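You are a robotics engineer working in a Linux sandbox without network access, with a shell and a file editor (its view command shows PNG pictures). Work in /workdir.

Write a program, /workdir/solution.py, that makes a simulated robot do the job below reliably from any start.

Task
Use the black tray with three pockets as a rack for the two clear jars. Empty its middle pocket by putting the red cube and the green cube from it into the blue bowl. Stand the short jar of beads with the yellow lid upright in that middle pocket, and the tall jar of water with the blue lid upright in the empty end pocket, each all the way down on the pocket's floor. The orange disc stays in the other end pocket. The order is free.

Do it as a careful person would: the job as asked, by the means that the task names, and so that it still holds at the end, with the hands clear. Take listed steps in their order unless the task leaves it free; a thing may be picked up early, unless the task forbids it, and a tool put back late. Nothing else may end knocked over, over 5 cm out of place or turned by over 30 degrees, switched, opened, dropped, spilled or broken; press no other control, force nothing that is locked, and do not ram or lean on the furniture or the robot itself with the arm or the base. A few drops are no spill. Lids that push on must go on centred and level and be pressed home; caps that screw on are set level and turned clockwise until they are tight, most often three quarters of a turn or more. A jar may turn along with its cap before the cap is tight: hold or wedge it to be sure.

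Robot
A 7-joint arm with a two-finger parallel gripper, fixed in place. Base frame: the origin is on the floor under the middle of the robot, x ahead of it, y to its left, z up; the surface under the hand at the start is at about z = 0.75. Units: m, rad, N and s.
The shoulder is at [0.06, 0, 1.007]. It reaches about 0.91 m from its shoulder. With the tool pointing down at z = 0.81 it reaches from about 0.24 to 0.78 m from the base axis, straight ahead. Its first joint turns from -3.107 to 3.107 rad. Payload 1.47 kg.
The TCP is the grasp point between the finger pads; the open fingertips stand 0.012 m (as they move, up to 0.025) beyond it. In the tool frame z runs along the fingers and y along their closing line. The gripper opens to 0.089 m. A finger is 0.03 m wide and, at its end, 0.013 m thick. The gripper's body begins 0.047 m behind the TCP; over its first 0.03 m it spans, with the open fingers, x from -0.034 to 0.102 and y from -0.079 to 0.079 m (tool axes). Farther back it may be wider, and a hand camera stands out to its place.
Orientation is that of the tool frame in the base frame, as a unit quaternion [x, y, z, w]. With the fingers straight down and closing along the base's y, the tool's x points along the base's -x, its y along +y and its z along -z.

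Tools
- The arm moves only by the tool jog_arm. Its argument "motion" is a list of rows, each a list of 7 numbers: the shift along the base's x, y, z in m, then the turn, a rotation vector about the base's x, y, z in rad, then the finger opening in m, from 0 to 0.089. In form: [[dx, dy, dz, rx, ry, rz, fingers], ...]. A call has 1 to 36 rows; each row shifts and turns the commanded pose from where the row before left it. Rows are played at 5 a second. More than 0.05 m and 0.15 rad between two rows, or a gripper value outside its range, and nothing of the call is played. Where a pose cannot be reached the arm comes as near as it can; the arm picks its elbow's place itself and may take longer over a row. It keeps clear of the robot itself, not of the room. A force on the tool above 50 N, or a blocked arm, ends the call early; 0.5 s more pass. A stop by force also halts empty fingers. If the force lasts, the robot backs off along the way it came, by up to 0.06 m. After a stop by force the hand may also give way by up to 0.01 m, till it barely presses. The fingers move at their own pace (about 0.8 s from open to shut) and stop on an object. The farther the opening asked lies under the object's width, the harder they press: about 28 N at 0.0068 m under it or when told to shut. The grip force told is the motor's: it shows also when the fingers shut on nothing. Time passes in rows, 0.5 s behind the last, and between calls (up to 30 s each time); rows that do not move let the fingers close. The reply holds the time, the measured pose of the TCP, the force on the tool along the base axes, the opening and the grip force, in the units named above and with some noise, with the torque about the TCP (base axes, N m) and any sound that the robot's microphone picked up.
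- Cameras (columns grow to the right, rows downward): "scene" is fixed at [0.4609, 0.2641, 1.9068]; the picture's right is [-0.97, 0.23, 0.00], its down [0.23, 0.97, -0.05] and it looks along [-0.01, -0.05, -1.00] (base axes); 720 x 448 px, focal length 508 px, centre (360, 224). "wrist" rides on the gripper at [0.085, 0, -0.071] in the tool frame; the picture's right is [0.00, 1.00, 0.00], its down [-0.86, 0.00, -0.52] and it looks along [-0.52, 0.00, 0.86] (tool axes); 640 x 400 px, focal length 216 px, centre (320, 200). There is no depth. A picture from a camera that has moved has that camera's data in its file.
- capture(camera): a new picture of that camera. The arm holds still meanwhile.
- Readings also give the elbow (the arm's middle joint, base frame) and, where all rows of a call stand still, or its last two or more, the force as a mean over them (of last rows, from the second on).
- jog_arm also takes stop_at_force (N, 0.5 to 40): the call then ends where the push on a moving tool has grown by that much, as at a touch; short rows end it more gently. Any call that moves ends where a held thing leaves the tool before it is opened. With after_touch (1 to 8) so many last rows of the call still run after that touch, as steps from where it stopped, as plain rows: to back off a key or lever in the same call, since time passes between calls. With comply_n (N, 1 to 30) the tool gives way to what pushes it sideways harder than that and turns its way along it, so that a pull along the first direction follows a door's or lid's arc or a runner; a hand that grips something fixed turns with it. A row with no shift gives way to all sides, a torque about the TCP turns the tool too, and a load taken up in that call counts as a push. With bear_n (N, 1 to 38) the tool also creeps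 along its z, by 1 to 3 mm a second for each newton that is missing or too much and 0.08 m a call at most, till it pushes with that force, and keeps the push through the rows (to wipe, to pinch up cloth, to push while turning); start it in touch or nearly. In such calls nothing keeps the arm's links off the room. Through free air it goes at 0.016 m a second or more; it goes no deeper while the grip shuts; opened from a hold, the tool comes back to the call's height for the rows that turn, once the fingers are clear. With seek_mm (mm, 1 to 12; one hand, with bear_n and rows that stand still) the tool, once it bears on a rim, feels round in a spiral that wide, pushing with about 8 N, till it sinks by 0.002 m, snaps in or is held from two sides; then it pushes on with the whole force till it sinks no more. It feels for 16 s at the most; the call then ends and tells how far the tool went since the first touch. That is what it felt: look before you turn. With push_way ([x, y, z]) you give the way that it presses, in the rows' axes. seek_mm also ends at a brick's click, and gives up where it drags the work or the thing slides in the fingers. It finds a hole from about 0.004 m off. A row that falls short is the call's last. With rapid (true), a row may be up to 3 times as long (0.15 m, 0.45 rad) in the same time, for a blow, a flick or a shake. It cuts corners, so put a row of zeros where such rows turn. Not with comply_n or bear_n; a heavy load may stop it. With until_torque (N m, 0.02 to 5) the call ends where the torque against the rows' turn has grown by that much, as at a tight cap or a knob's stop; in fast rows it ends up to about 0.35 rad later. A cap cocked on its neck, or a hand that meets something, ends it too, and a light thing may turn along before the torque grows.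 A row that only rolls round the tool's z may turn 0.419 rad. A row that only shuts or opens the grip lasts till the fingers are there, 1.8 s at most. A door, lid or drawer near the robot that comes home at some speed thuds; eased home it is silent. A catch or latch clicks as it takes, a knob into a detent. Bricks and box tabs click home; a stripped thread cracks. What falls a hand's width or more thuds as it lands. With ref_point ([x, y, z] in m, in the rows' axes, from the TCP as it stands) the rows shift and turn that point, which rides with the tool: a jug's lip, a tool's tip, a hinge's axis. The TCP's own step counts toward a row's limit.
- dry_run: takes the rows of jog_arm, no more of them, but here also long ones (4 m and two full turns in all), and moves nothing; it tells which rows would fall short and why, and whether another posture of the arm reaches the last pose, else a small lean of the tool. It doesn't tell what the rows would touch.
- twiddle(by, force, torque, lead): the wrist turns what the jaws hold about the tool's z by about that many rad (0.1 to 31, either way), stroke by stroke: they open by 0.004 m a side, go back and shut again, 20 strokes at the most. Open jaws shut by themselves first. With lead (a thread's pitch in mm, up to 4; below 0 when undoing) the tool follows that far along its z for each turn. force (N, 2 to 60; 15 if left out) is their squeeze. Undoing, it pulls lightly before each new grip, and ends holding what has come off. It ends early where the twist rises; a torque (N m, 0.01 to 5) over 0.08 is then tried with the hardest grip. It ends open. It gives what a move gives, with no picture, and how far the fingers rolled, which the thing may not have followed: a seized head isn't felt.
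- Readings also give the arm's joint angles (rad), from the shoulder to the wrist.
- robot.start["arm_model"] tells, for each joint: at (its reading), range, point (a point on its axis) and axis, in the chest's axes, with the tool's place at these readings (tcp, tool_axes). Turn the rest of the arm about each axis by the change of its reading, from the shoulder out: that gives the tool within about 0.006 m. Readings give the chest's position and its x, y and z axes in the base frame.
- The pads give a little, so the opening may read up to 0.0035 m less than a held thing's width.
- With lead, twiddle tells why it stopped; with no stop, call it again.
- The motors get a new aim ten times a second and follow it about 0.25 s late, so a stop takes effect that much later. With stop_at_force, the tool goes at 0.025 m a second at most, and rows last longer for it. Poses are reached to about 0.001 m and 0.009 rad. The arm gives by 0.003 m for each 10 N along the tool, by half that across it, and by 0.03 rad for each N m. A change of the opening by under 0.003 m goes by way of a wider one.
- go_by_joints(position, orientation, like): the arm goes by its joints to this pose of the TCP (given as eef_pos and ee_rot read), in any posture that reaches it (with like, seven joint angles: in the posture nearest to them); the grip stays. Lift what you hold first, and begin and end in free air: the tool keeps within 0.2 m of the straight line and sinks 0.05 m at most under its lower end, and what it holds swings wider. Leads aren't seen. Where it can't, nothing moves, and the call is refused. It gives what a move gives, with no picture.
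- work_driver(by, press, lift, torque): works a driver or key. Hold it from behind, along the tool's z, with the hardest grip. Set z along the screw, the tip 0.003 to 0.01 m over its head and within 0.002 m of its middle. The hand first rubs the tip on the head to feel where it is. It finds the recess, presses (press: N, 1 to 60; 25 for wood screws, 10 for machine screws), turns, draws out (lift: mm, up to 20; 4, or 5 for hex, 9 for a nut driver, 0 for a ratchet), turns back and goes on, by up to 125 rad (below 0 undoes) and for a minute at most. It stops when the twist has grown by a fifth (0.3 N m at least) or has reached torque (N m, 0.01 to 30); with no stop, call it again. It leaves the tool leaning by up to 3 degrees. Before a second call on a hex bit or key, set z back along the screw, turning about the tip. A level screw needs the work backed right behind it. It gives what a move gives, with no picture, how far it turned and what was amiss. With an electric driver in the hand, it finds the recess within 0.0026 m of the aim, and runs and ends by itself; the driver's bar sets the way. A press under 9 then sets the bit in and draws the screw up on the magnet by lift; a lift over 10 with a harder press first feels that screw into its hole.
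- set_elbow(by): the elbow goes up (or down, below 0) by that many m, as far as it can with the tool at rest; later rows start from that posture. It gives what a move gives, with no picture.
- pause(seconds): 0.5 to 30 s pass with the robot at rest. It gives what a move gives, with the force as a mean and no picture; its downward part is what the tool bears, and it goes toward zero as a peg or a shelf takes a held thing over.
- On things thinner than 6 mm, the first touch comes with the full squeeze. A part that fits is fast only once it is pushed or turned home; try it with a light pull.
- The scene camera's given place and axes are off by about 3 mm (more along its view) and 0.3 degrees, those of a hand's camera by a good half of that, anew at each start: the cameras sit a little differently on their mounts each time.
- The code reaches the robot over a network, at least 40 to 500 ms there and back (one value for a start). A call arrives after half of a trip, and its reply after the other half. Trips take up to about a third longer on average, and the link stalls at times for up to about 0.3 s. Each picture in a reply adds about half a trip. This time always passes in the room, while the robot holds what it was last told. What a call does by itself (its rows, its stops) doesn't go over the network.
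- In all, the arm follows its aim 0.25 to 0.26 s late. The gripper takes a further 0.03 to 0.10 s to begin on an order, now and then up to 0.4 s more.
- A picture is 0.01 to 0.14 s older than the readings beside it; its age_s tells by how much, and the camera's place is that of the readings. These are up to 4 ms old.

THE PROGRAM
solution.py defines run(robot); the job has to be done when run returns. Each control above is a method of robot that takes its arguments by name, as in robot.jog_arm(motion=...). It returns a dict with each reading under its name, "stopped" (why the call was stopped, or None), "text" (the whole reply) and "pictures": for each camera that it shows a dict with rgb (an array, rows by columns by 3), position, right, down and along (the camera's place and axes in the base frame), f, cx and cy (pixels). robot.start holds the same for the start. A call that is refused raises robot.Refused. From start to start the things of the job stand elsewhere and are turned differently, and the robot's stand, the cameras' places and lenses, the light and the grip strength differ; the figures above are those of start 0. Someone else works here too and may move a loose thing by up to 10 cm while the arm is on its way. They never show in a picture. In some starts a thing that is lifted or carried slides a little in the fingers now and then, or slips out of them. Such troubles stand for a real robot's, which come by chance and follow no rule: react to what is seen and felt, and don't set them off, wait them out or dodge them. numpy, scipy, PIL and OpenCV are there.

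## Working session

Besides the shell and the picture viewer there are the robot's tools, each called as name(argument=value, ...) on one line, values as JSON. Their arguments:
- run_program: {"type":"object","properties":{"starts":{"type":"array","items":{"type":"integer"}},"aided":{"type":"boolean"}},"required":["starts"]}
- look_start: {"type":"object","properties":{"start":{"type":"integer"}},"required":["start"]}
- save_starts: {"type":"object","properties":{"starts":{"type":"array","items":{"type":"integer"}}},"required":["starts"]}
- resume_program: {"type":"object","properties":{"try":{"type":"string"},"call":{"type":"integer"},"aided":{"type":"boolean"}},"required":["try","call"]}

Start 0 reads:
time_s: 0.0
eef_pos: [0.4136, 0.3048, 1.03]
ee_rot: [0.0, 1.0, 0.0, 0.0]
contact_force: [-0.5, 0.6, 0.0]
moment: [0.0, -0.01, 0.0]
finger_gap: 0.0887
grip_force: 0.1
joint angles: [0.709, -0.042, 0.003, 1.906, 0.0, 1.278, -2.431]
elbow: [0.0914, 0.0262, 1.3039]
chest position: [0.0001, -0.0001, 1.007]
chest axes: [[1.0, 0.0004, 0.0], [-0.0004, 1.0, 0.0], [0.0, 0.0, 1.0]]
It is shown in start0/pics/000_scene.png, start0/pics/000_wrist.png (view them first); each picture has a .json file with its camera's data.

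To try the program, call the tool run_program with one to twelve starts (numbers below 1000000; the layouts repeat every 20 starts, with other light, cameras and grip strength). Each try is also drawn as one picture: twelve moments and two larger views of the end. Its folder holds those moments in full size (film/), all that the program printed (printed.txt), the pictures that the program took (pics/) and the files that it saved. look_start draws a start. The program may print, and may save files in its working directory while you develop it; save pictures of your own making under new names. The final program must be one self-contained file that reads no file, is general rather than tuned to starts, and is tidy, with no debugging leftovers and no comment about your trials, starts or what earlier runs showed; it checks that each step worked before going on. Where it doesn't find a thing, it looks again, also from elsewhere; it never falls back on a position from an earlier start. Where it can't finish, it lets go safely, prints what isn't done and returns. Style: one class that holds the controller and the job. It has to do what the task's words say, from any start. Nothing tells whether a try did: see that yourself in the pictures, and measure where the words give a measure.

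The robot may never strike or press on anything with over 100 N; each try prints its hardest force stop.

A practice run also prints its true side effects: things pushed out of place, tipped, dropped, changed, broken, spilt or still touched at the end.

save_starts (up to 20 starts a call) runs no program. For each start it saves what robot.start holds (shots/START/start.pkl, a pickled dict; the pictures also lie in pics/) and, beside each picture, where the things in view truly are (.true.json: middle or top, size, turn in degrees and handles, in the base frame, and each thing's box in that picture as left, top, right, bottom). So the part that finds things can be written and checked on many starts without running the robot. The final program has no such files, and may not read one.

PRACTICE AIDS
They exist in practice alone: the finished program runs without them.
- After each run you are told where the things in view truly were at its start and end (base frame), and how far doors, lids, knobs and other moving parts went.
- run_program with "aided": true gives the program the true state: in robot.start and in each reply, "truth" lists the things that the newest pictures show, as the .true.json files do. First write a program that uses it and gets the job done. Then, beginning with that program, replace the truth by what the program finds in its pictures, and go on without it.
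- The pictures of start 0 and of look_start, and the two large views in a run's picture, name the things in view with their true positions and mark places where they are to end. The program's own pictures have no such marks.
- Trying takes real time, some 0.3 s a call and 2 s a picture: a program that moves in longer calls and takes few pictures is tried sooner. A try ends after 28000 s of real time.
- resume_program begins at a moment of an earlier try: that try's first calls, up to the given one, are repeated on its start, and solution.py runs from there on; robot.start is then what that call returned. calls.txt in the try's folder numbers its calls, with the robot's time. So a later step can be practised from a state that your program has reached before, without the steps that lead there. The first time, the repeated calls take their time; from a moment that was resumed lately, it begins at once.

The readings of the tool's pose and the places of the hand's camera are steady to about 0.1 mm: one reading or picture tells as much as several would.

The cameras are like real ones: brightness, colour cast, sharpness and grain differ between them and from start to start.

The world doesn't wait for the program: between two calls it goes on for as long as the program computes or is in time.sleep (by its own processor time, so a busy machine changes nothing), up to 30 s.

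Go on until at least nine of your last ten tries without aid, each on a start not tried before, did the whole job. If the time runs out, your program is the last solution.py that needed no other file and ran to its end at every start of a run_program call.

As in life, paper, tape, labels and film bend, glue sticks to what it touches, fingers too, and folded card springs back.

```bash
cd /workdir; ls -laR . | head -50; cat start0/pics/*.json; nproc; python3 -V; pip list 2>/dev/null | head -50
```

```text
.:
total 16
drwxr-xr-x  4 agent agent 4096 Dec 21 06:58 .
drwxr-xr-x 22 root  root  4096 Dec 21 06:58 ..
drwxr-xr-x  2 agent agent 4096 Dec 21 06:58 pics
drwxr-xr-x  3 agent agent 4096 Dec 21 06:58 start0

./pics:
total 8
drwxr-xr-x 2 agent agent 4096 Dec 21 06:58 .
drwxr-xr-x 4 agent agent 4096 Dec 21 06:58 ..

./start0:
total 12
drwxr-xr-x 3 agent agent 4096 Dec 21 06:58 .
drwxr-xr-x 4 agent agent 4096 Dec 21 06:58 ..
drwxr-xr-x 2 agent agent 4096 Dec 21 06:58 pics

./start0/pics:
total 776
drwxr-xr-x 2 agent agent   4096 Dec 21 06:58 .
drwxr-xr-x 3 agent agent   4096 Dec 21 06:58 ..
-rw-r--r-- 1 agent agent    198 Jan  1  1970 000_scene.json
-rw-r--r-- 1 agent agent 429085 Jan  1  1970 000_scene.png
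-rw-r--r-- 1 agent agent    195 Jan  1  1970 000_wrist.json
-rw-r--r-- 1 agent agent 347440 Jan  1  1970 000_wrist.png
{"position": [0.4609, 0.2641, 1.9068], "right": [-0.9732, 0.2298, 0.0], "down": [0.2294, 0.9718, -0.0549], "along": [-0.0126, -0.0534, -0.9985], "f": 508.5, "cx": 360.0, "cy": 224.0, "age_s": 0.066}{"position": [0.3277, 0.3039, 1.1019], "right": [-0.0011, 1.0, -0.0002], "down": [0.8553, 0.001, 0.5182], "along": [0.5182, 0.0004, -0.8553], "f": 216.4, "cx": 320.0, "cy": 200.0, "age_s": 0.046}2
Python 3.13.15
```

View /workdir/start0/pics/000_scene.png

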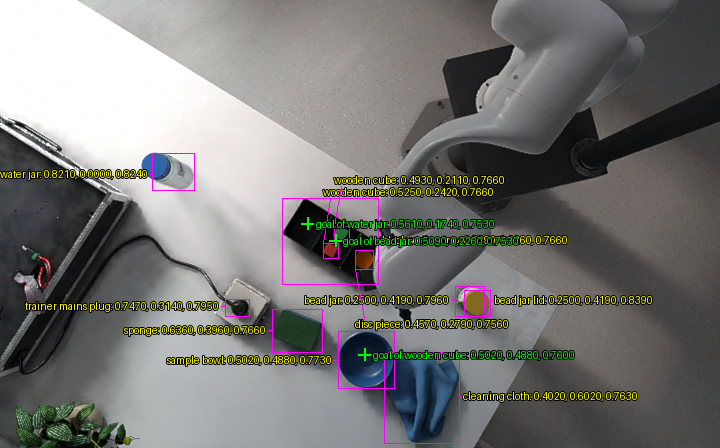

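View /workdir/start0/pics/000_wrist.png

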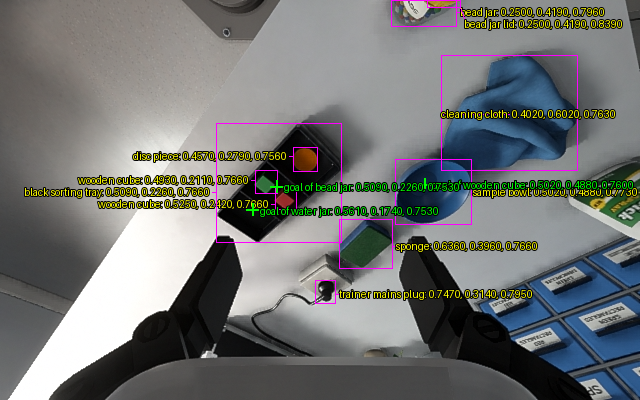

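save_starts(starts=[0,1,2,3,4,5,6,7,8,9,10,11,12,13,14,15,16,17,18,19])

```text
shots/0: start.pkl, pics/000_scene.true.json, pics/000_wrist.true.json
shots/1: start.pkl, pics/000_scene.true.json, pics/000_wrist.true.json
shots/2: start.pkl, pics/000_scene.true.json, pics/000_wrist.true.json
shots/3: start.pkl, pics/000_scene.true.json, pics/000_wrist.true.json
shots/4: start.pkl, pics/000_scene.true.json, pics/000_wrist.true.json
shots/5: start.pkl, pics/000_scene.true.json, pics/000_wrist.true.json
shots/6: start.pkl, pics/000_scene.true.json, pics/000_wrist.true.json
shots/7: start.pkl, pics/000_scene.true.json, pics/000_wrist.true.json
shots/8: start.pkl, pics/000_scene.true.json, pics/000_wrist.true.json
shots/9: start.pkl, pics/000_scene.true.json, pics/000_wrist.true.json
shots/10: start.pkl, pics/000_scene.true.json, pics/000_wrist.true.json
shots/11: start.pkl, pics/000_scene.true.json, pics/000_wrist.true.json
shots/12: start.pkl, pics/000_scene.true.json, pics/000_wrist.true.json
shots/13: start.pkl, pics/000_scene.true.json, pics/000_wrist.true.json
shots/14: start.pkl, pics/000_scene.true.json, pics/000_wrist.true.json
shots/15: start.pkl, pics/000_scene.true.json, pics/000_wrist.true.json
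shots/16: start.pkl, pics/000_scene.true.json, pics/000_wrist.true.json
shots/17: start.pkl, pics/000_scene.true.json, pics/000_wrist.true.json
shots/18: start.pkl, pics/000_scene.true.json, pics/000_wrist.true.json
shots/19: start.pkl, pics/000_scene.true.json, pics/000_wrist.true.json
```

```bash
cd /workdir; cat shots/0/pics/000_scene.true.json; echo; python3 -c "
import pickle, numpy as np
s=pickle.load(open('shots/0/start.pkl','rb'))
for k,v in s.items():
    if k=='pictures':
        for c,p in v.items(): print(c,{a:(b.shape if hasattr(b,'shape') and b.size>10 else b) for a,b in p.items()})
    else: print(k,repr(v))
"
```

```text
{"time_s": 0.0, "things": [{"name": "wooden cube", "centre": [0.525, 0.242, 0.766], "size": [0.025, 0.025, 0.025], "yaw": -45.0, "tilt": 0, "foot_top_z": [0.754, 0.779], "box": [323, 243, 338, 258]}, {"name": "sample bowl", "centre": [0.502, 0.488, 0.773], "size": [0.12, 0.117, 0.046], "yaw": 0.0, "tilt": 0, "foot_top_z": [0.75, 0.796], "box": [338, 331, 394, 388]}, {"name": "wooden cube", "centre": [0.493, 0.211, 0.766], "size": [0.025, 0.025, 0.025], "yaw": -45.0, "tilt": 0, "foot_top_z": [0.754, 0.779], "box": [334, 226, 349, 241]}, {"name": "bead jar", "centre": [0.25, 0.419, 0.796], "size": [0.06, 0.06, 0.093], "yaw": 10.0, "tilt": 0, "foot_top_z": [0.75, 0.843], "box": [455, 286, 484, 316]}, {"name": "sorting tray middle compartment", "top": [0.509, 0.226, 0.753], "size": [0.068, 0.088], "yaw": -45.0}, {"name": "water jar", "centre": [0.821, 0.0, 0.824], "size": [0.062, 0.062, 0.148], "yaw": -59.0, "tilt": 0, "foot_top_z": [0.75, 0.898], "box": [152, 153, 194, 190]}, {"name": "sorting tray right compartment", "top": [0.561, 0.174, 0.753], "size": [0.068, 0.088], "yaw": -45.0}, {"name": "bead jar lid", "centre": [0.25, 0.419, 0.839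], "size": [0.051, 0.051, 0.015], "yaw": 10.0, "tilt": 0, "foot_top_z": [0.831, 0.846], "box": [464, 290, 490, 316]}, {"name": "disc piece", "centre": [0.457, 0.279, 0.756], "size": [0.041, 0.041, 0.005], "yaw": -45.0, "tilt": 0, "foot_top_z": [0.754, 0.759], "box": [355, 250, 373, 269]}, {"name": "black sorting tray", "centre": [0.509, 0.226, 0.766], "size": [0.224, 0.096, 0.032], "yaw": -45.0, "tilt": 0, "foot_top_z": [0.75, 0.782], "box": [282, 198, 378, 284]}, {"name": "sponge", "centre": [0.636, 0.396, 0.766], "corners": [[0.69, 0.395, 0.753], [0.617, 0.446, 0.753], [0.582, 0.397, 0.753], [0.656, 0.346, 0.767]], "top_z": 0.782, "box": [272, 309, 322, 352]}, {"name": "cleaning cloth", "centre": [0.402, 0.602, 0.763], "corners": [[0.447, 0.686, 0.77], [0.376, 0.684, 0.753], [0.318, 0.538, 0.753], [0.48, 0.512, 0.752]], "top_z": 0.786, "box": [384, 352, 459, 443]}, {"name": "trainer mains plug", "centre": [0.747, 0.314, 0.795], "size": [0.048, 0.036, 0.051], "yaw": -45.0, "tilt": 0, "foot_top_z": [0.769, 0.82], "box": [225, 299, 249, 316]}]}
stopped None
text 'time_s: 0.0\neef_pos: [0.4136, 0.3048, 1.03]\nee_rot: [0.0, 1.0, 0.0, 0.0]\ncontact_force: [-0.5, 0.6, 0.0]\nmoment: [0.0, -0.01, 0.0]\nfinger_gap: 0.0887\ngrip_force: 0.1\njoint angles: [0.709, -0.042, 0.003, 1.906, 0.0, 1.278, -2.431]\nelbow: [0.0914, 0.0262, 1.3039]\nchest position: [0.0001, -0.0001, 1.007]\nchest axes: [[1.0, 0.0004, 0.0], [-0.0004, 1.0, 0.0], [0.0, 0.0, 1.0]]'
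time_s 0.0
eef_pos [0.4136, 0.3048, 1.03]
ee_rot [0.0, 1.0, 0.0, 0.0]
contact_force [-0.5, 0.6, 0.0]
moment [0.0, -0.01, 0.0]
finger_gap 0.0887
grip_force 0.1
joint angles [0.709, -0.042, 0.003, 1.906, 0.0, 1.278, -2.431]
elbow [0.0914, 0.0262, 1.3039]
chest position [0.0001, -0.0001, 1.007]
chest axes [[1.0, 0.0004, 0.0], [-0.0004, 1.0, 0.0], [0.0, 0.0, 1.0]]
scene {'position': array([0.4609, 0.2641, 1.9068]), 'right': array([-0.9732,  0.2298,  0.    ]), 'down': array([ 0.2294,  0.9718, -0.0549]), 'along': array([-0.0126, -0.0534, -0.9985]), 'f': 508.5, 'cx': 360.0, 'cy': 224.0, 'age_s': 0.066, 'rgb': (448, 720, 3)}
wrist {'position': array([0.3277, 0.3039, 1.1019]), 'right': array([-1.1e-03,  1.0e+00, -2.0e-04]), 'down': array([0.8553, 0.001 , 0.5182]), 'along': array([ 5.182e-01,  4.000e-04, -8.553e-01]), 'f': 216.4, 'cx': 320.0, 'cy': 200.0, 'age_s': 0.046, 'rgb': (400, 640, 3)}
arm_model {'at': [0.70825, -0.04171, 0.00262, 1.90642, 0.0, 1.27688, -2.43107], 'range': [[-3.05433, 3.05433], [-2.02458, 2.05949], [-3.05433, 3.05433], [-0.05236, 3.15905], [-3.05433, 3.05433], [-1.65806, 3.10669], [-3.05433, 3.05433]], 'point': [[0.06, 0.0, 0.0], [0.06, 0.0, 0.0], [0.0507, -0.0079, 0.2927], [0.0905, 0.0263, 0.2949], [0.3559, 0.2549, 0.2699], [0.3559, 0.2549, 0.2699], [0.4135, 0.3044, 0.1729]], 'axis': [[0.0, 0.0, 1.0], [-0.6506, 0.7594, 0.0], [-0.0317, -0.0271, 0.9991], [-0.6526, 0.7577, -0.0001], [0.7252, 0.6246, -0.2897], [-0.6526, 0.7577, -0.0001], [0.0001, 0.0, -1.0]], 'slides': [False, False, False, False, False, False, False], 'tcp': [0.4135, 0.3044, 0.0231], 'tool_axes': [[-1.0, -0.0004, -0.0001], [-0.0004, 1.0, 0.0], [0.0001, 0.0, -1.0]]}
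```

```bash
cd /workdir; mkdir -p dev; cat > dev/mont.py <<'E'
import pickle, numpy as np, cv2
for cam in ['scene','wrist']:
    ims=[]
    for i in range(20):
        s=pickle.load(open(f'shots/{i}/start.pkl','rb'))
        im=s['pictures'][cam]['rgb'][...,::-1].copy()
        cv2.putText(im,str(i),(5,25),0,0.9,(0,255,255),2)
        ims.append(im)
    for k in range(0,20,4):
        g=np.vstack([np.hstack(ims[k:k+2]),np.hstack(ims[k+2:k+4])])
        cv2.imwrite(f'dev/m_{cam}_{k//4}.png',g)
E
python3 dev/mont.py
```

```text
(no output)
```

View /workdir/dev/m_scene_0.png

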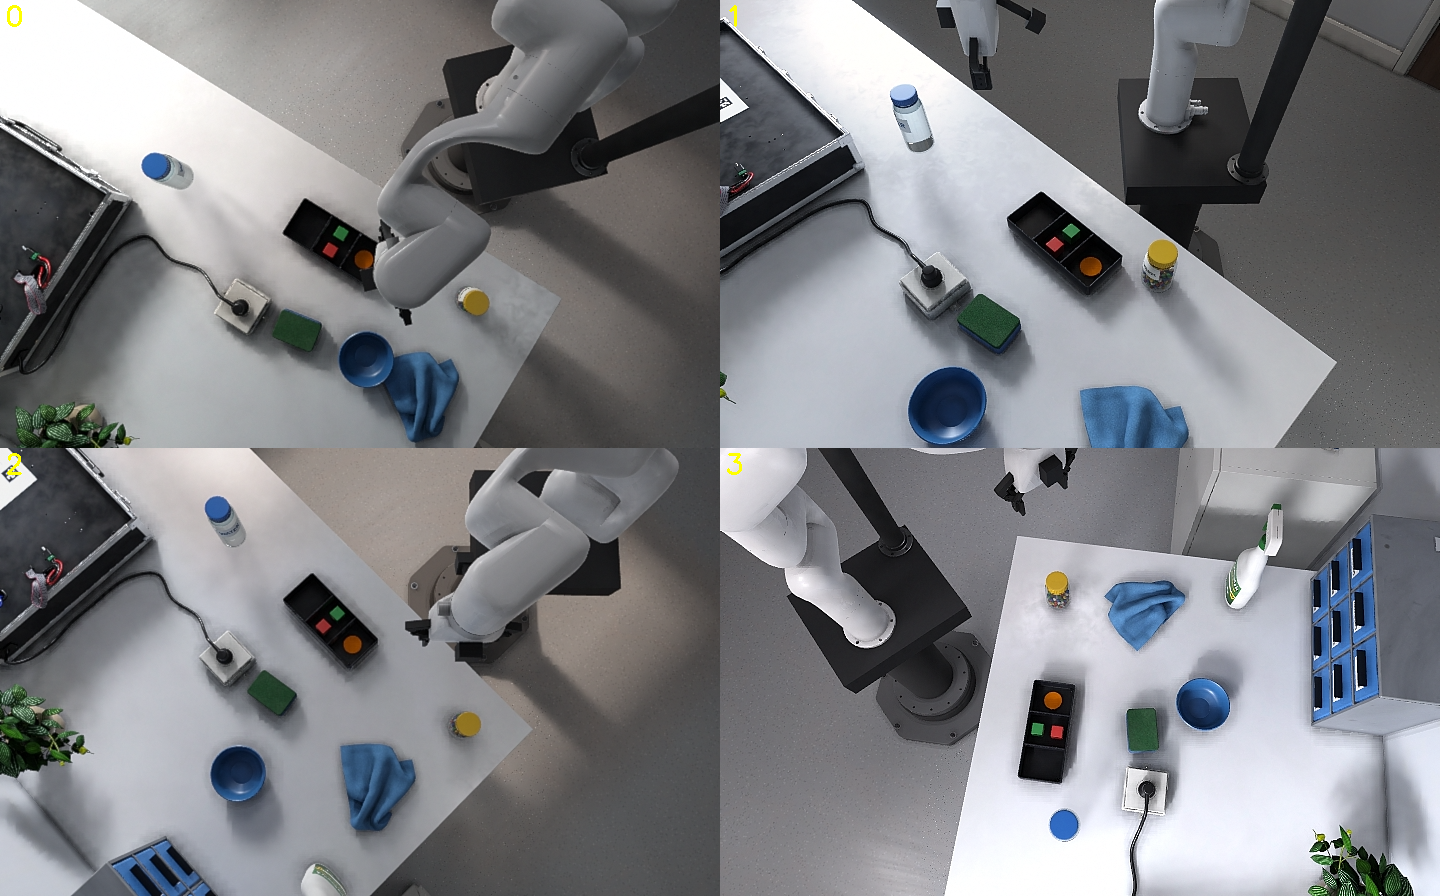

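View /workdir/dev/m_scene_1.png

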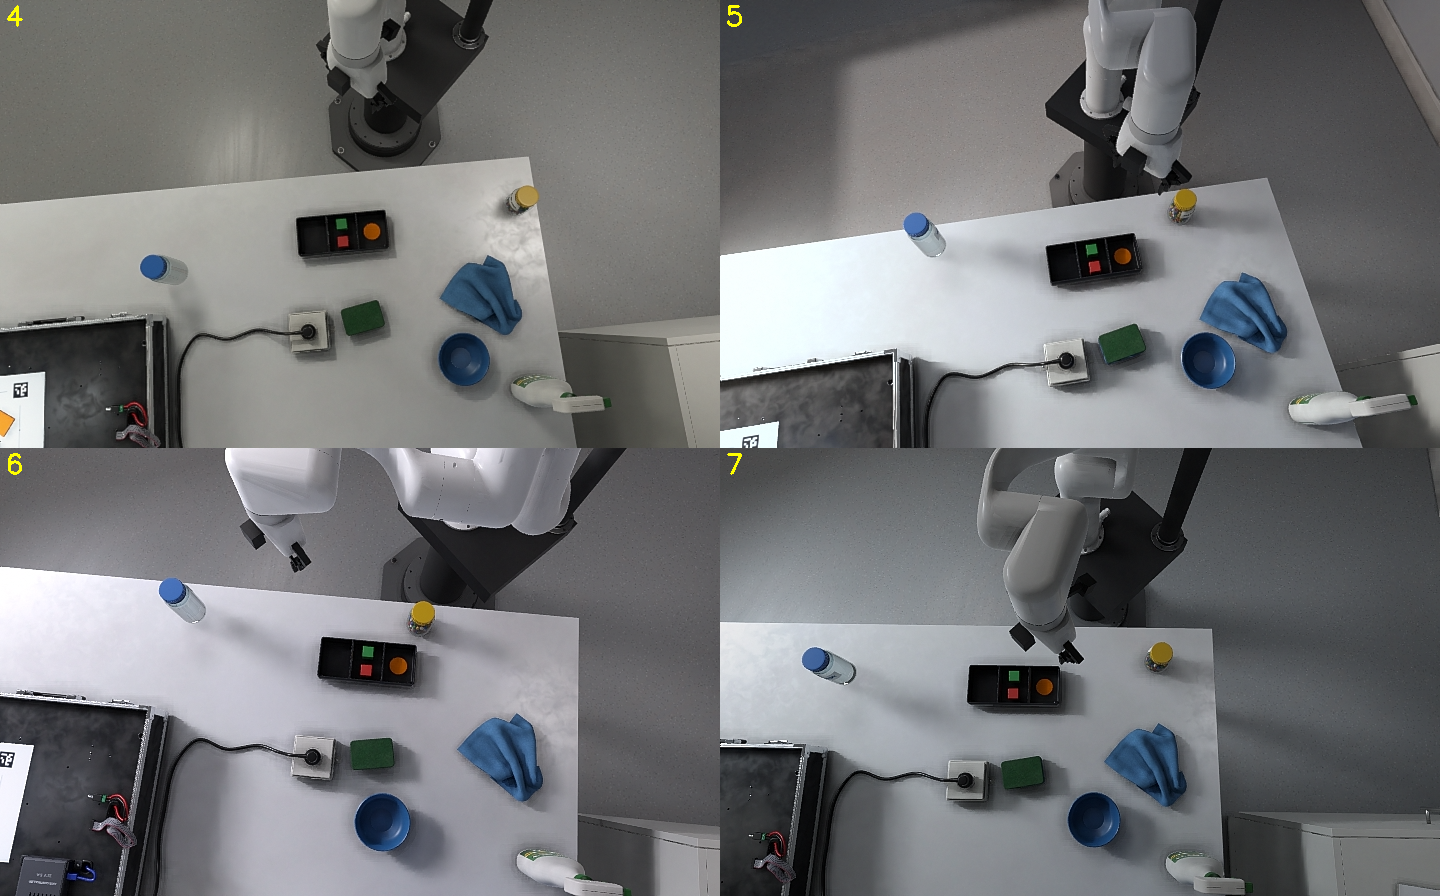

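View /workdir/dev/m_scene_2.png

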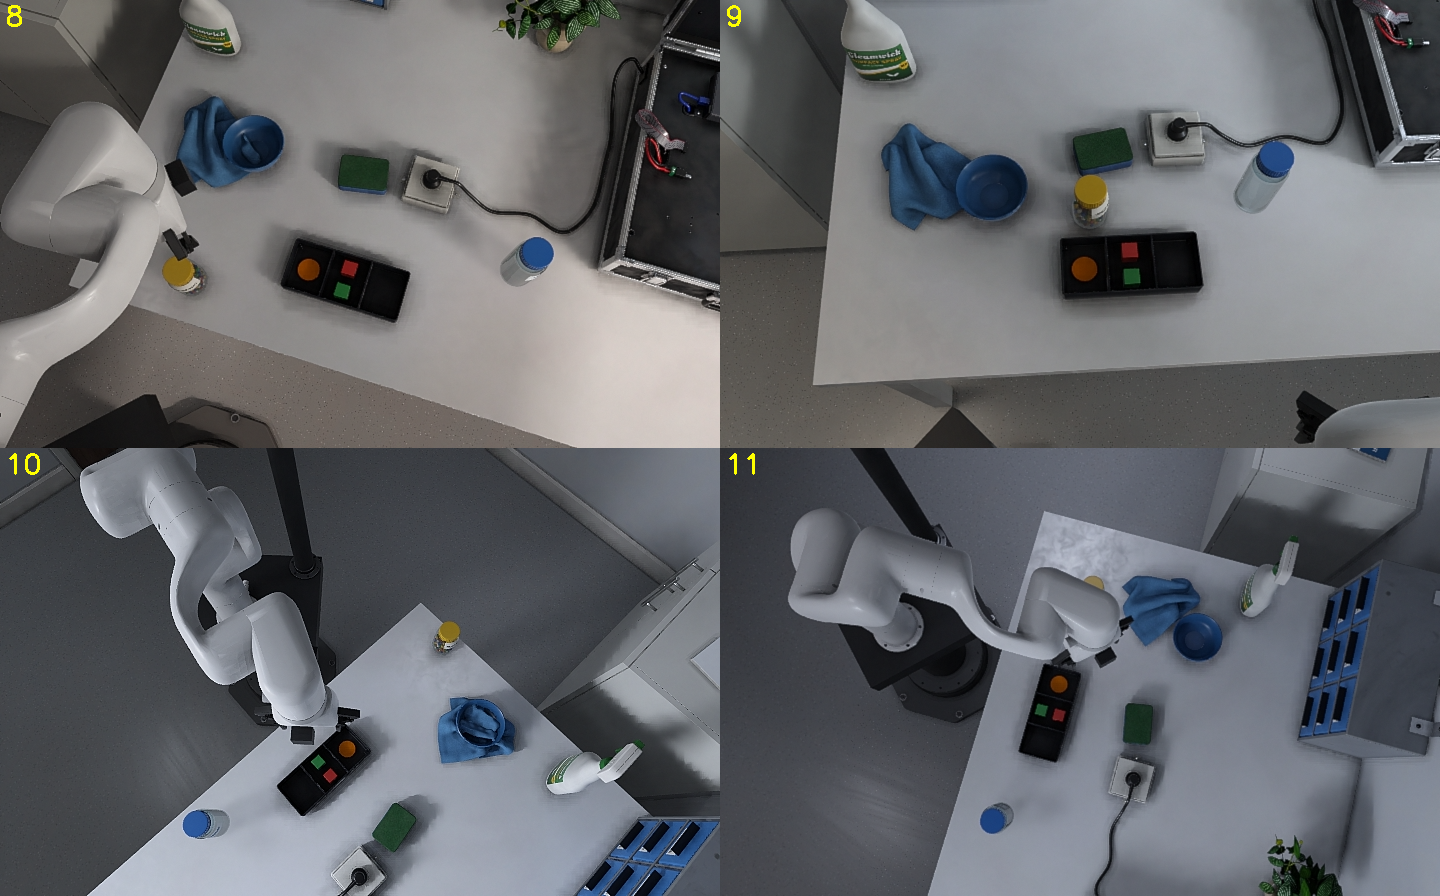

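View /workdir/dev/m_scene_3.png

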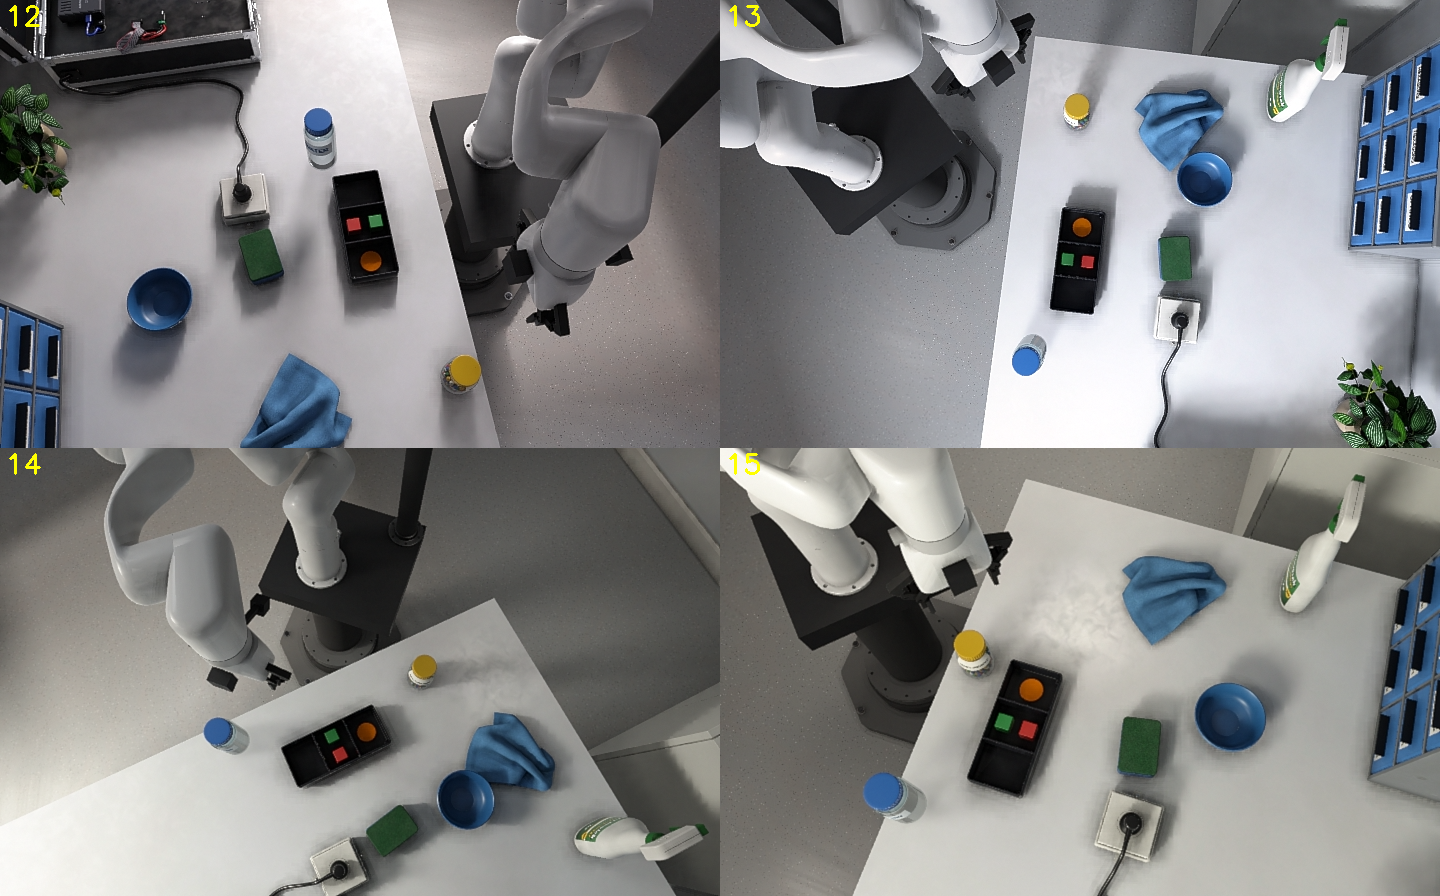

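View /workdir/dev/m_scene_4.png

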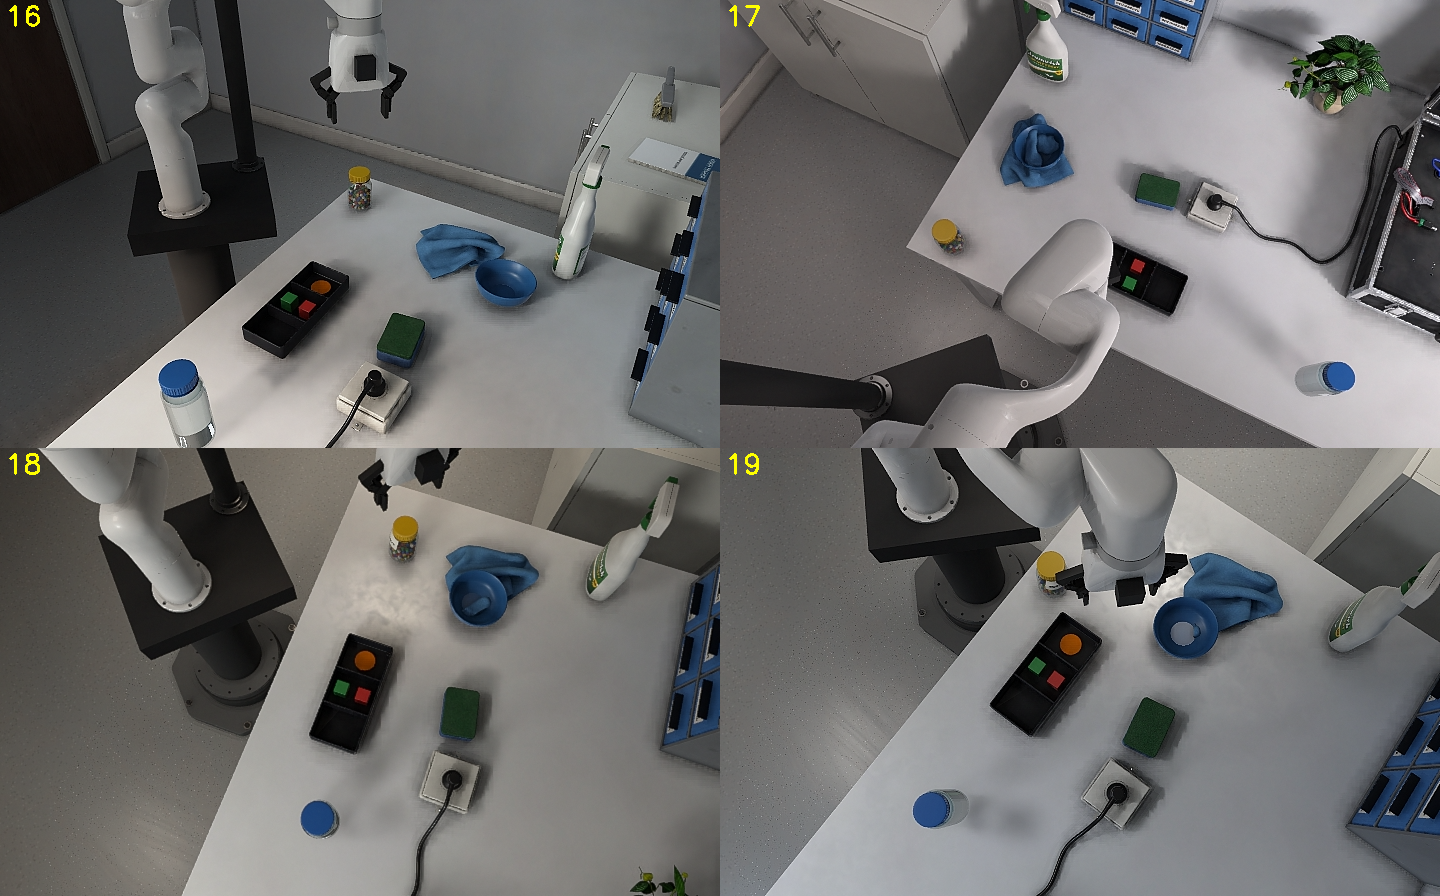

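```bash
cd /workdir; cat > dev/tr.py <<'E'
import pickle, json, numpy as np
for i in range(20):
    s=pickle.load(open(f'shots/{i}/start.pkl','rb'))
    T={}
    for c in ['scene','wrist']:
        for t in json.load(open(f'shots/{i}/pics/000_{c}.true.json'))['things']:
            T[(t['name'],tuple(t.get('centre',t.get('top'))))]=t
    p=s['pictures']['scene'];w=s['pictures']['wrist']
    print(i,'eef',s['eef_pos'],s['ee_rot'],'cam',p['position'],p['f'],w['f'],p['rgb'].shape,w['rgb'].shape,'sh',s['arm_model']['point'][0],s['chest position'])
    o=[]
    for (n,c),t in sorted(T.items()):
        if n in('wooden cube','sample bowl','bead jar','water jar','black sorting tray','disc piece'):
            o.append(f"{n.split()[-2][:3]}{n.split()[-1][:3]} {c[0]:.3f},{c[1]:.3f},{c[2]:.3f} y{t['yaw']:.0f}"+(f" t{t['tilt']}" if t['tilt'] else '')+f" r{np.hypot(c[0]-.06,c[1]):.2f}")
    print('   ',' | '.join(o))
names={}
for i in range(20):
    for c in ['scene','wrist']:
        for t in json.load(open(f'shots/{i}/pics/000_{c}.true.json'))['things']:
            names.setdefault(t['name'],set()).add((tuple(t.get('size',[])),tuple(t.get('foot_top_z',[t.get('top_z')]))))
for n,v in names.items(): print(n,list(v)[:4])
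E
python3 dev/tr.py
```

```text
0 eef [0.4136, 0.3048, 1.03] [0.0, 1.0, 0.0, 0.0] cam [0.4609 0.2641 1.9068] 508.5 216.4 (448, 720, 3) (400, 640, 3) sh [0.06, 0.0, 0.0] [0.0001, -0.0001, 1.007]
    beajar 0.250,0.419,0.796 y10 r0.46 | sortra 0.509,0.226,0.766 y-45 r0.50 | dispie 0.457,0.279,0.756 y-45 r0.49 | sambow 0.502,0.488,0.773 y0 r0.66 | watjar 0.821,0.000,0.824 y-59 r0.76 | woocub 0.493,0.211,0.766 y-45 r0.48 | woocub 0.525,0.242,0.766 y-45 r0.52
1 eef [0.4246, 0.1836, 1.0381] [0.0, 1.0, 0.0, 0.0] cam [0.2674 0.9343 1.6332] 536.6 216.4 (448, 720, 3) (400, 640, 3) sh [0.06, 0.0, 0.0] [-0.0001, 0.0, 1.007]
    beajar 0.122,0.443,0.796 y105 r0.45 | sortra 0.297,0.368,0.766 y-45 r0.44 | dispie 0.245,0.420,0.756 y-45 r0.46 | sambow 0.472,0.684,0.773 y139 r0.80 | watjar 0.617,0.095,0.824 y117 r0.57 | woocub 0.281,0.352,0.766 y-45 r0.42 | woocub 0.313,0.383,0.766 y-45 r0.46
2 eef [0.3716, -0.2512, 1.1209] [0.0, 1.0, 0.0, 0.0] cam [ 0.5512 -0.3998  1.9345] 518.2 216.4 (448, 720, 3) (400, 640, 3) sh [0.06, 0.0, 0.0] [0.0001, 0.0, 1.0071]
    beajar 0.497,-0.173,0.796 y-175 r0.47 | sortra 0.262,-0.474,0.766 y-135 r0.52 | dispie 0.314,-0.422,0.756 y-135 r0.49 | sambow 0.610,-0.663,0.773 y11 r0.86 | watjar 0.052,-0.713,0.824 y121 r0.71 | woocub 0.246,-0.458,0.766 y-135 r0.49 | woocub 0.277,-0.489,0.766 y-135 r0.53
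3 eef [0.2341, 0.4257, 1.0844] [0.0, 1.0, 0.0, 0.0] cam [0.747  0.1312 1.8412] 481.8 216.4 (448, 720, 3) (400, 640, 3) sh [0.06, 0.0, 0.0] [-0.0001, -0.0001, 1.007]
    beajar 0.290,0.408,0.796 y-117 r0.47 | sambow 0.710,0.501,0.773 y54 r0.82 | watjar 0.730,0.104,0.824 y109 r0.68 | woocub 0.529,0.176,0.766 y-45 r0.50 | woocub 0.560,0.207,0.766 y-45 r0.54
4 eef [0.3595, 0.1554, 1.1268] [0.0, 1.0, 0.0, 0.0] cam [0.6833 0.4268 1.9972] 504.4 216.4 (448, 720, 3) (400, 640, 3) sh [0.06, 0.0, 0.0] [-0.0001, -0.0001, 1.007]
    beajar 0.204,0.552,0.796 y34 r0.57 | sortra 0.544,0.262,0.766 y-45 r0.55 | dispie 0.493,0.314,0.756 y-45 r0.53 | sambow 0.594,0.673,0.773 y-104 r0.86 | watjar 0.881,0.006,0.824 y75 r0.82 | woocub 0.529,0.246,0.766 y-45 r0.53 | woocub 0.560,0.277,0.766 y-45 r0.57
5 eef [0.3839, 0.2943, 1.1071] [0.0, 1.0, 0.0, 0.0] cam [0.7841 0.4456 1.8569] 467.1 216.4 (448, 720, 3) (400, 640, 3) sh [0.06, 0.0, 0.0] [-0.0001, 0.0001, 1.007]
    beajar 0.240,0.366,0.796 y175 r0.41 | sortra 0.474,0.262,0.766 y-45 r0.49 | dispie 0.422,0.314,0.756 y-45 r0.48 | sambow 0.522,0.605,0.773 y-151 r0.76 | watjar 0.676,-0.083,0.824 y-97 r0.62 | woocub 0.458,0.246,0.766 y-45 r0.47 | woocub 0.489,0.277,0.766 y-45 r0.51
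6 eef [0.5297, -0.0677, 1.045] [-0.001, 1.0, 0.0, 0.0] cam [0.6834 0.3402 1.9009] 497.0 216.4 (448, 720, 3) (400, 640, 3) sh [0.06, 0.0, 0.0] [-0.0001, -0.0, 1.0068]
    beajar 0.352,0.161,0.796 y-95 r0.33 | sortra 0.509,0.156,0.766 y-45 r0.48 | dispie 0.457,0.208,0.756 y-45 r0.45 | sambow 0.713,0.450,0.773 y37 r0.79 | watjar 0.749,-0.210,0.824 y-17 r0.72 | woocub 0.493,0.140,0.766 y-45 r0.46 | woocub 0.525,0.171,0.766 y-45 r0.50
7 eef [0.3874, 0.2533, 1.1204] [0.0, 1.0, 0.0, 0.0] cam [0.5228 0.4757 1.9436] 487.1 216.4 (448, 720, 3) (400, 640, 3) sh [0.06, 0.0, 0.0] [-0.0, -0.0, 1.0069]
    beajar 0.176,0.393,0.796 y-40 r0.41 | sortra 0.474,0.191,0.766 y-45 r0.46 | dispie 0.422,0.244,0.756 y-45 r0.44 | sambow 0.554,0.552,0.773 y133 r0.74 | watjar 0.757,-0.132,0.824 y126 r0.71 | woocub 0.458,0.176,0.766 y-45 r0.44 | woocub 0.489,0.207,0.766 y-45 r0.48
8 eef [0.3877, 0.3671, 1.0577] [0.0, 1.0, 0.0, 0.0] cam [0.5106 0.0267 1.8578] 593.9 216.4 (448, 720, 3) (400, 640, 3) sh [0.06, 0.0, 0.0] [0.0001, -0.0001, 1.007]
    beajar 0.324,0.365,0.796 y-22 r0.45 | sortra 0.580,0.226,0.766 y-45 r0.57 | dispie 0.528,0.279,0.756 y-45 r0.54 | sambow 0.543,0.544,0.775 y-3 t5 r0.73 | watjar 0.873,0.095,0.824 y32 r0.82 | woocub 0.564,0.211,0.766 y-45 r0.55 | woocub 0.595,0.242,0.766 y-45 r0.59
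9 eef [0.4032, -0.1818, 1.0724] [0.0, 1.0, 0.0, 0.0] cam [0.221  0.0117 1.7144] 615.4 216.4 (448, 720, 3) (400, 640, 3) sh [0.06, 0.0, 0.0] [0.0001, 0.0001, 1.007]
    beajar 0.539,0.270,0.796 y21 r0.55 | sambow 0.452,0.410,0.773 y68 r0.57 | watjar 0.746,0.082,0.824 y102 r0.69 | woocub 0.493,0.140,0.766 y-45 r0.46 | woocub 0.525,0.171,0.766 y-45 r0.50
10 eef [0.4233, 0.2597, 1.0919] [0.0, 1.0, 0.0, 0.0] cam [0.5866 0.3515 1.8764] 447.2 216.4 (448, 720, 3) (400, 640, 3) sh [0.06, 0.0, 0.0] [-0.0, -0.0, 1.007]
    beajar 0.132,0.561,0.796 y138 r0.57 | sortra 0.474,0.262,0.766 y-45 r0.49 | dispie 0.422,0.314,0.756 y-45 r0.48 | sambow 0.352,0.640,0.774 y-127 t1 r0.70 | watjar 0.607,0.013,0.824 y120 r0.55 | woocub 0.458,0.246,0.766 y-45 r0.47 | woocub 0.489,0.277,0.766 y-45 r0.51
11 eef [0.3954, 0.3591, 1.0528] [0.0, 1.0, 0.0, 0.0] cam [0.5817 0.2243 2.1987] 594.4 216.4 (448, 720, 3) (400, 640, 3) sh [0.06, 0.0, 0.0] [0.0001, -0.0002, 1.0072]
    beajar 0.233,0.460,0.796 y72 r0.49 | sortra 0.438,0.226,0.766 y-45 r0.44 | dispie 0.386,0.279,0.756 y-45 r0.43 | sambow 0.457,0.625,0.773 y-135 r0.74 | watjar 0.593,0.006,0.824 y-98 r0.53 | woocub 0.423,0.211,0.766 y-45 r0.42 | woocub 0.454,0.242,0.766 y-45 r0.46
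12 eef [0.1827, 0.3878, 1.0439] [0.0, 1.0, 0.0, 0.0] cam [0.4536 0.5589 1.7862] 552.2 216.4 (448, 720, 3) (400, 640, 3) sh [0.06, 0.0, 0.0] [-0.0, -0.0001, 1.007]
    beajar 0.257,0.468,0.796 y-118 r0.51 | sortra 0.370,0.150,0.766 y-90 r0.34 | dispie 0.371,0.224,0.756 y-90 r0.38 | sambow 0.770,0.239,0.773 y-81 r0.75 | watjar 0.429,-0.023,0.824 y154 r0.37 | woocub 0.348,0.150,0.766 y-90 r0.32 | woocub 0.392,0.150,0.766 y-90 r0.36
13 eef [0.238, 0.3367, 1.1146] [0.0, 1.0, 0.0, 0.0] cam [0.5463 0.2659 1.8522] 492.3 216.4 (448, 720, 3) (400, 640, 3) sh [0.06, 0.0, 0.0] [-0.0001, 0.0001, 1.0069]
    beajar 0.290,0.459,0.796 y-11 r0.51 | dispie 0.493,0.314,0.756 y-45 r0.53 | sambow 0.575,0.586,0.773 y-31 r0.78 | watjar 0.635,0.067,0.824 y75 r0.58 | woocub 0.529,0.246,0.766 y-45 r0.53 | woocub 0.560,0.277,0.766 y-45 r0.57
14 eef [0.4299, 0.0303, 1.0336] [0.0, 1.0, 0.0, 0.0] cam [0.5809 0.2817 1.818 ] 474.0 216.4 (448, 720, 3) (400, 640, 3) sh [0.06, 0.0, 0.0] [0.0001, -0.0002, 1.0069]
    beajar 0.260,0.318,0.796 y89 r0.38 | sortra 0.474,0.191,0.766 y-45 r0.46 | dispie 0.422,0.244,0.756 y-45 r0.44 | sambow 0.492,0.485,0.773 y64 r0.65 | watjar 0.536,-0.025,0.824 y91 r0.48 | woocub 0.458,0.176,0.766 y-45 r0.44 | woocub 0.489,0.207,0.766 y-45 r0.48
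15 eef [0.3643, 0.1649, 1.027] [0.0, 1.0, 0.0, 0.0] cam [0.7963 0.1247 1.7944] 615.4 216.4 (448, 720, 3) (400, 640, 3) sh [0.06, 0.0, 0.0] [0.0002, 0.0, 1.0071]
    beajar 0.366,0.145,0.796 y72 r0.34 | sortra 0.509,0.156,0.766 y-45 r0.48 | dispie 0.457,0.208,0.756 y-45 r0.45 | sambow 0.665,0.482,0.773 y-34 r0.77 | watjar 0.542,-0.061,0.824 y44 r0.49 | woocub 0.493,0.140,0.766 y-45 r0.46 | woocub 0.525,0.171,0.766 y-45 r0.50
16 eef [0.3768, 0.3784, 1.0984] [0.0, 1.0, 0.0, 0.0] cam [1.2896 0.1637 1.5434] 556.4 216.4 (448, 720, 3) (400, 640, 3) sh [0.06, 0.0, 0.0] [-0.0001, -0.0001, 1.007]
    beajar 0.175,0.426,0.796 y-151 r0.44 | sortra 0.509,0.226,0.766 y-45 r0.50 | dispie 0.457,0.279,0.756 y-45 r0.49 | sambow 0.556,0.635,0.773 y-24 r0.81 | watjar 0.738,0.030,0.824 y-130 r0.68 | woocub 0.493,0.211,0.766 y-45 r0.48 | woocub 0.525,0.242,0.766 y-45 r0.52
17 eef [0.3671, 0.1676, 1.0408] [0.0, 1.0, 0.0, 0.0] cam [ 0.2974 -0.0167  1.9356] 537.8 216.4 (448, 720, 3) (400, 640, 3) sh [0.06, 0.0, 0.0] [-0.0001, 0.0001, 1.0071]
    beajar 0.148,0.438,0.796 y-157 r0.45 | sortra 0.509,0.226,0.766 y-45 r0.50 | dispie 0.457,0.279,0.756 y-45 r0.49 | sambow 0.409,0.586,0.776 y59 t3 r0.68 | watjar 0.778,-0.107,0.824 y23 r0.73 | woocub 0.493,0.211,0.766 y-45 r0.48 | woocub 0.525,0.242,0.766 y-45 r0.52
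18 eef [0.2465, 0.4199, 1.0573] [0.0, 1.0, 0.0, 0.0] cam [0.6962 0.1225 1.7763] 531.5 216.4 (448, 720, 3) (400, 640, 3) sh [0.06, 0.0, 0.0] [0.0, -0.0001, 1.0072]
    beajar 0.191,0.461,0.796 y-32 r0.48 | sortra 0.438,0.226,0.766 y-45 r0.44 | dispie 0.386,0.279,0.756 y-45 r0.43 | sambow 0.372,0.536,0.777 y-120 t8 r0.62 | watjar 0.636,0.076,0.824 y36 r0.58 | woocub 0.423,0.211,0.766 y-45 r0.42 | woocub 0.454,0.242,0.766 y-45 r0.46
19 eef [0.4241, 0.3156, 1.0331] [0.0, 1.0, 0.0, 0.0] cam [0.6925 0.2192 1.7617] 545.2 216.4 (448, 720, 3) (400, 640, 3) sh [0.06, 0.0, 0.0] [0.0001, -0.0, 1.0069]
    beajar 0.293,0.228,0.796 y124 r0.33 | sortra 0.474,0.191,0.766 y-45 r0.46 | dispie 0.422,0.244,0.756 y-45 r0.44 | sambow 0.432,0.458,0.774 y46 t3 r0.59 | watjar 0.687,-0.011,0.824 y-5 r0.63 | woocub 0.458,0.176,0.766 y-45 r0.44 | woocub 0.489,0.207,0.766 y-45 r0.48
wooden cube [((0.025, 0.025, 0.025), (0.754, 0.779))]
sample bowl [((0.12, 0.117, 0.046), (0.749, 0.799)), ((0.12, 0.117, 0.046), (0.746, 0.805)), ((0.12, 0.117, 0.046), (0.75, 0.797)), ((0.12, 0.117, 0.046), (0.749, 0.804))]
bead jar [((0.06, 0.06, 0.093), (0.75, 0.843))]
sorting tray middle compartment [((0.068, 0.088), (None,))]
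water jar [((0.062, 0.062, 0.148), (0.75, 0.898))]
sorting tray right compartment [((0.068, 0.088), (None,))]
bead jar lid [((0.051, 0.051, 0.015), (0.831, 0.846))]
disc piece [((0.041, 0.041, 0.005), (0.754, 0.759))]
black sorting tray [((0.224, 0.096, 0.032), (0.75, 0.782))]
sponge [((), (0.782,))]
cleaning cloth [((), (0.786,))]
trainer mains plug [((0.048, 0.036, 0.051), (0.769, 0.82))]
water jar lid [((0.053, 0.052, 0.015), (0.886, 0.901))]
left latch lever [((), (None,))]
left latch loop [((), (None,))]
```

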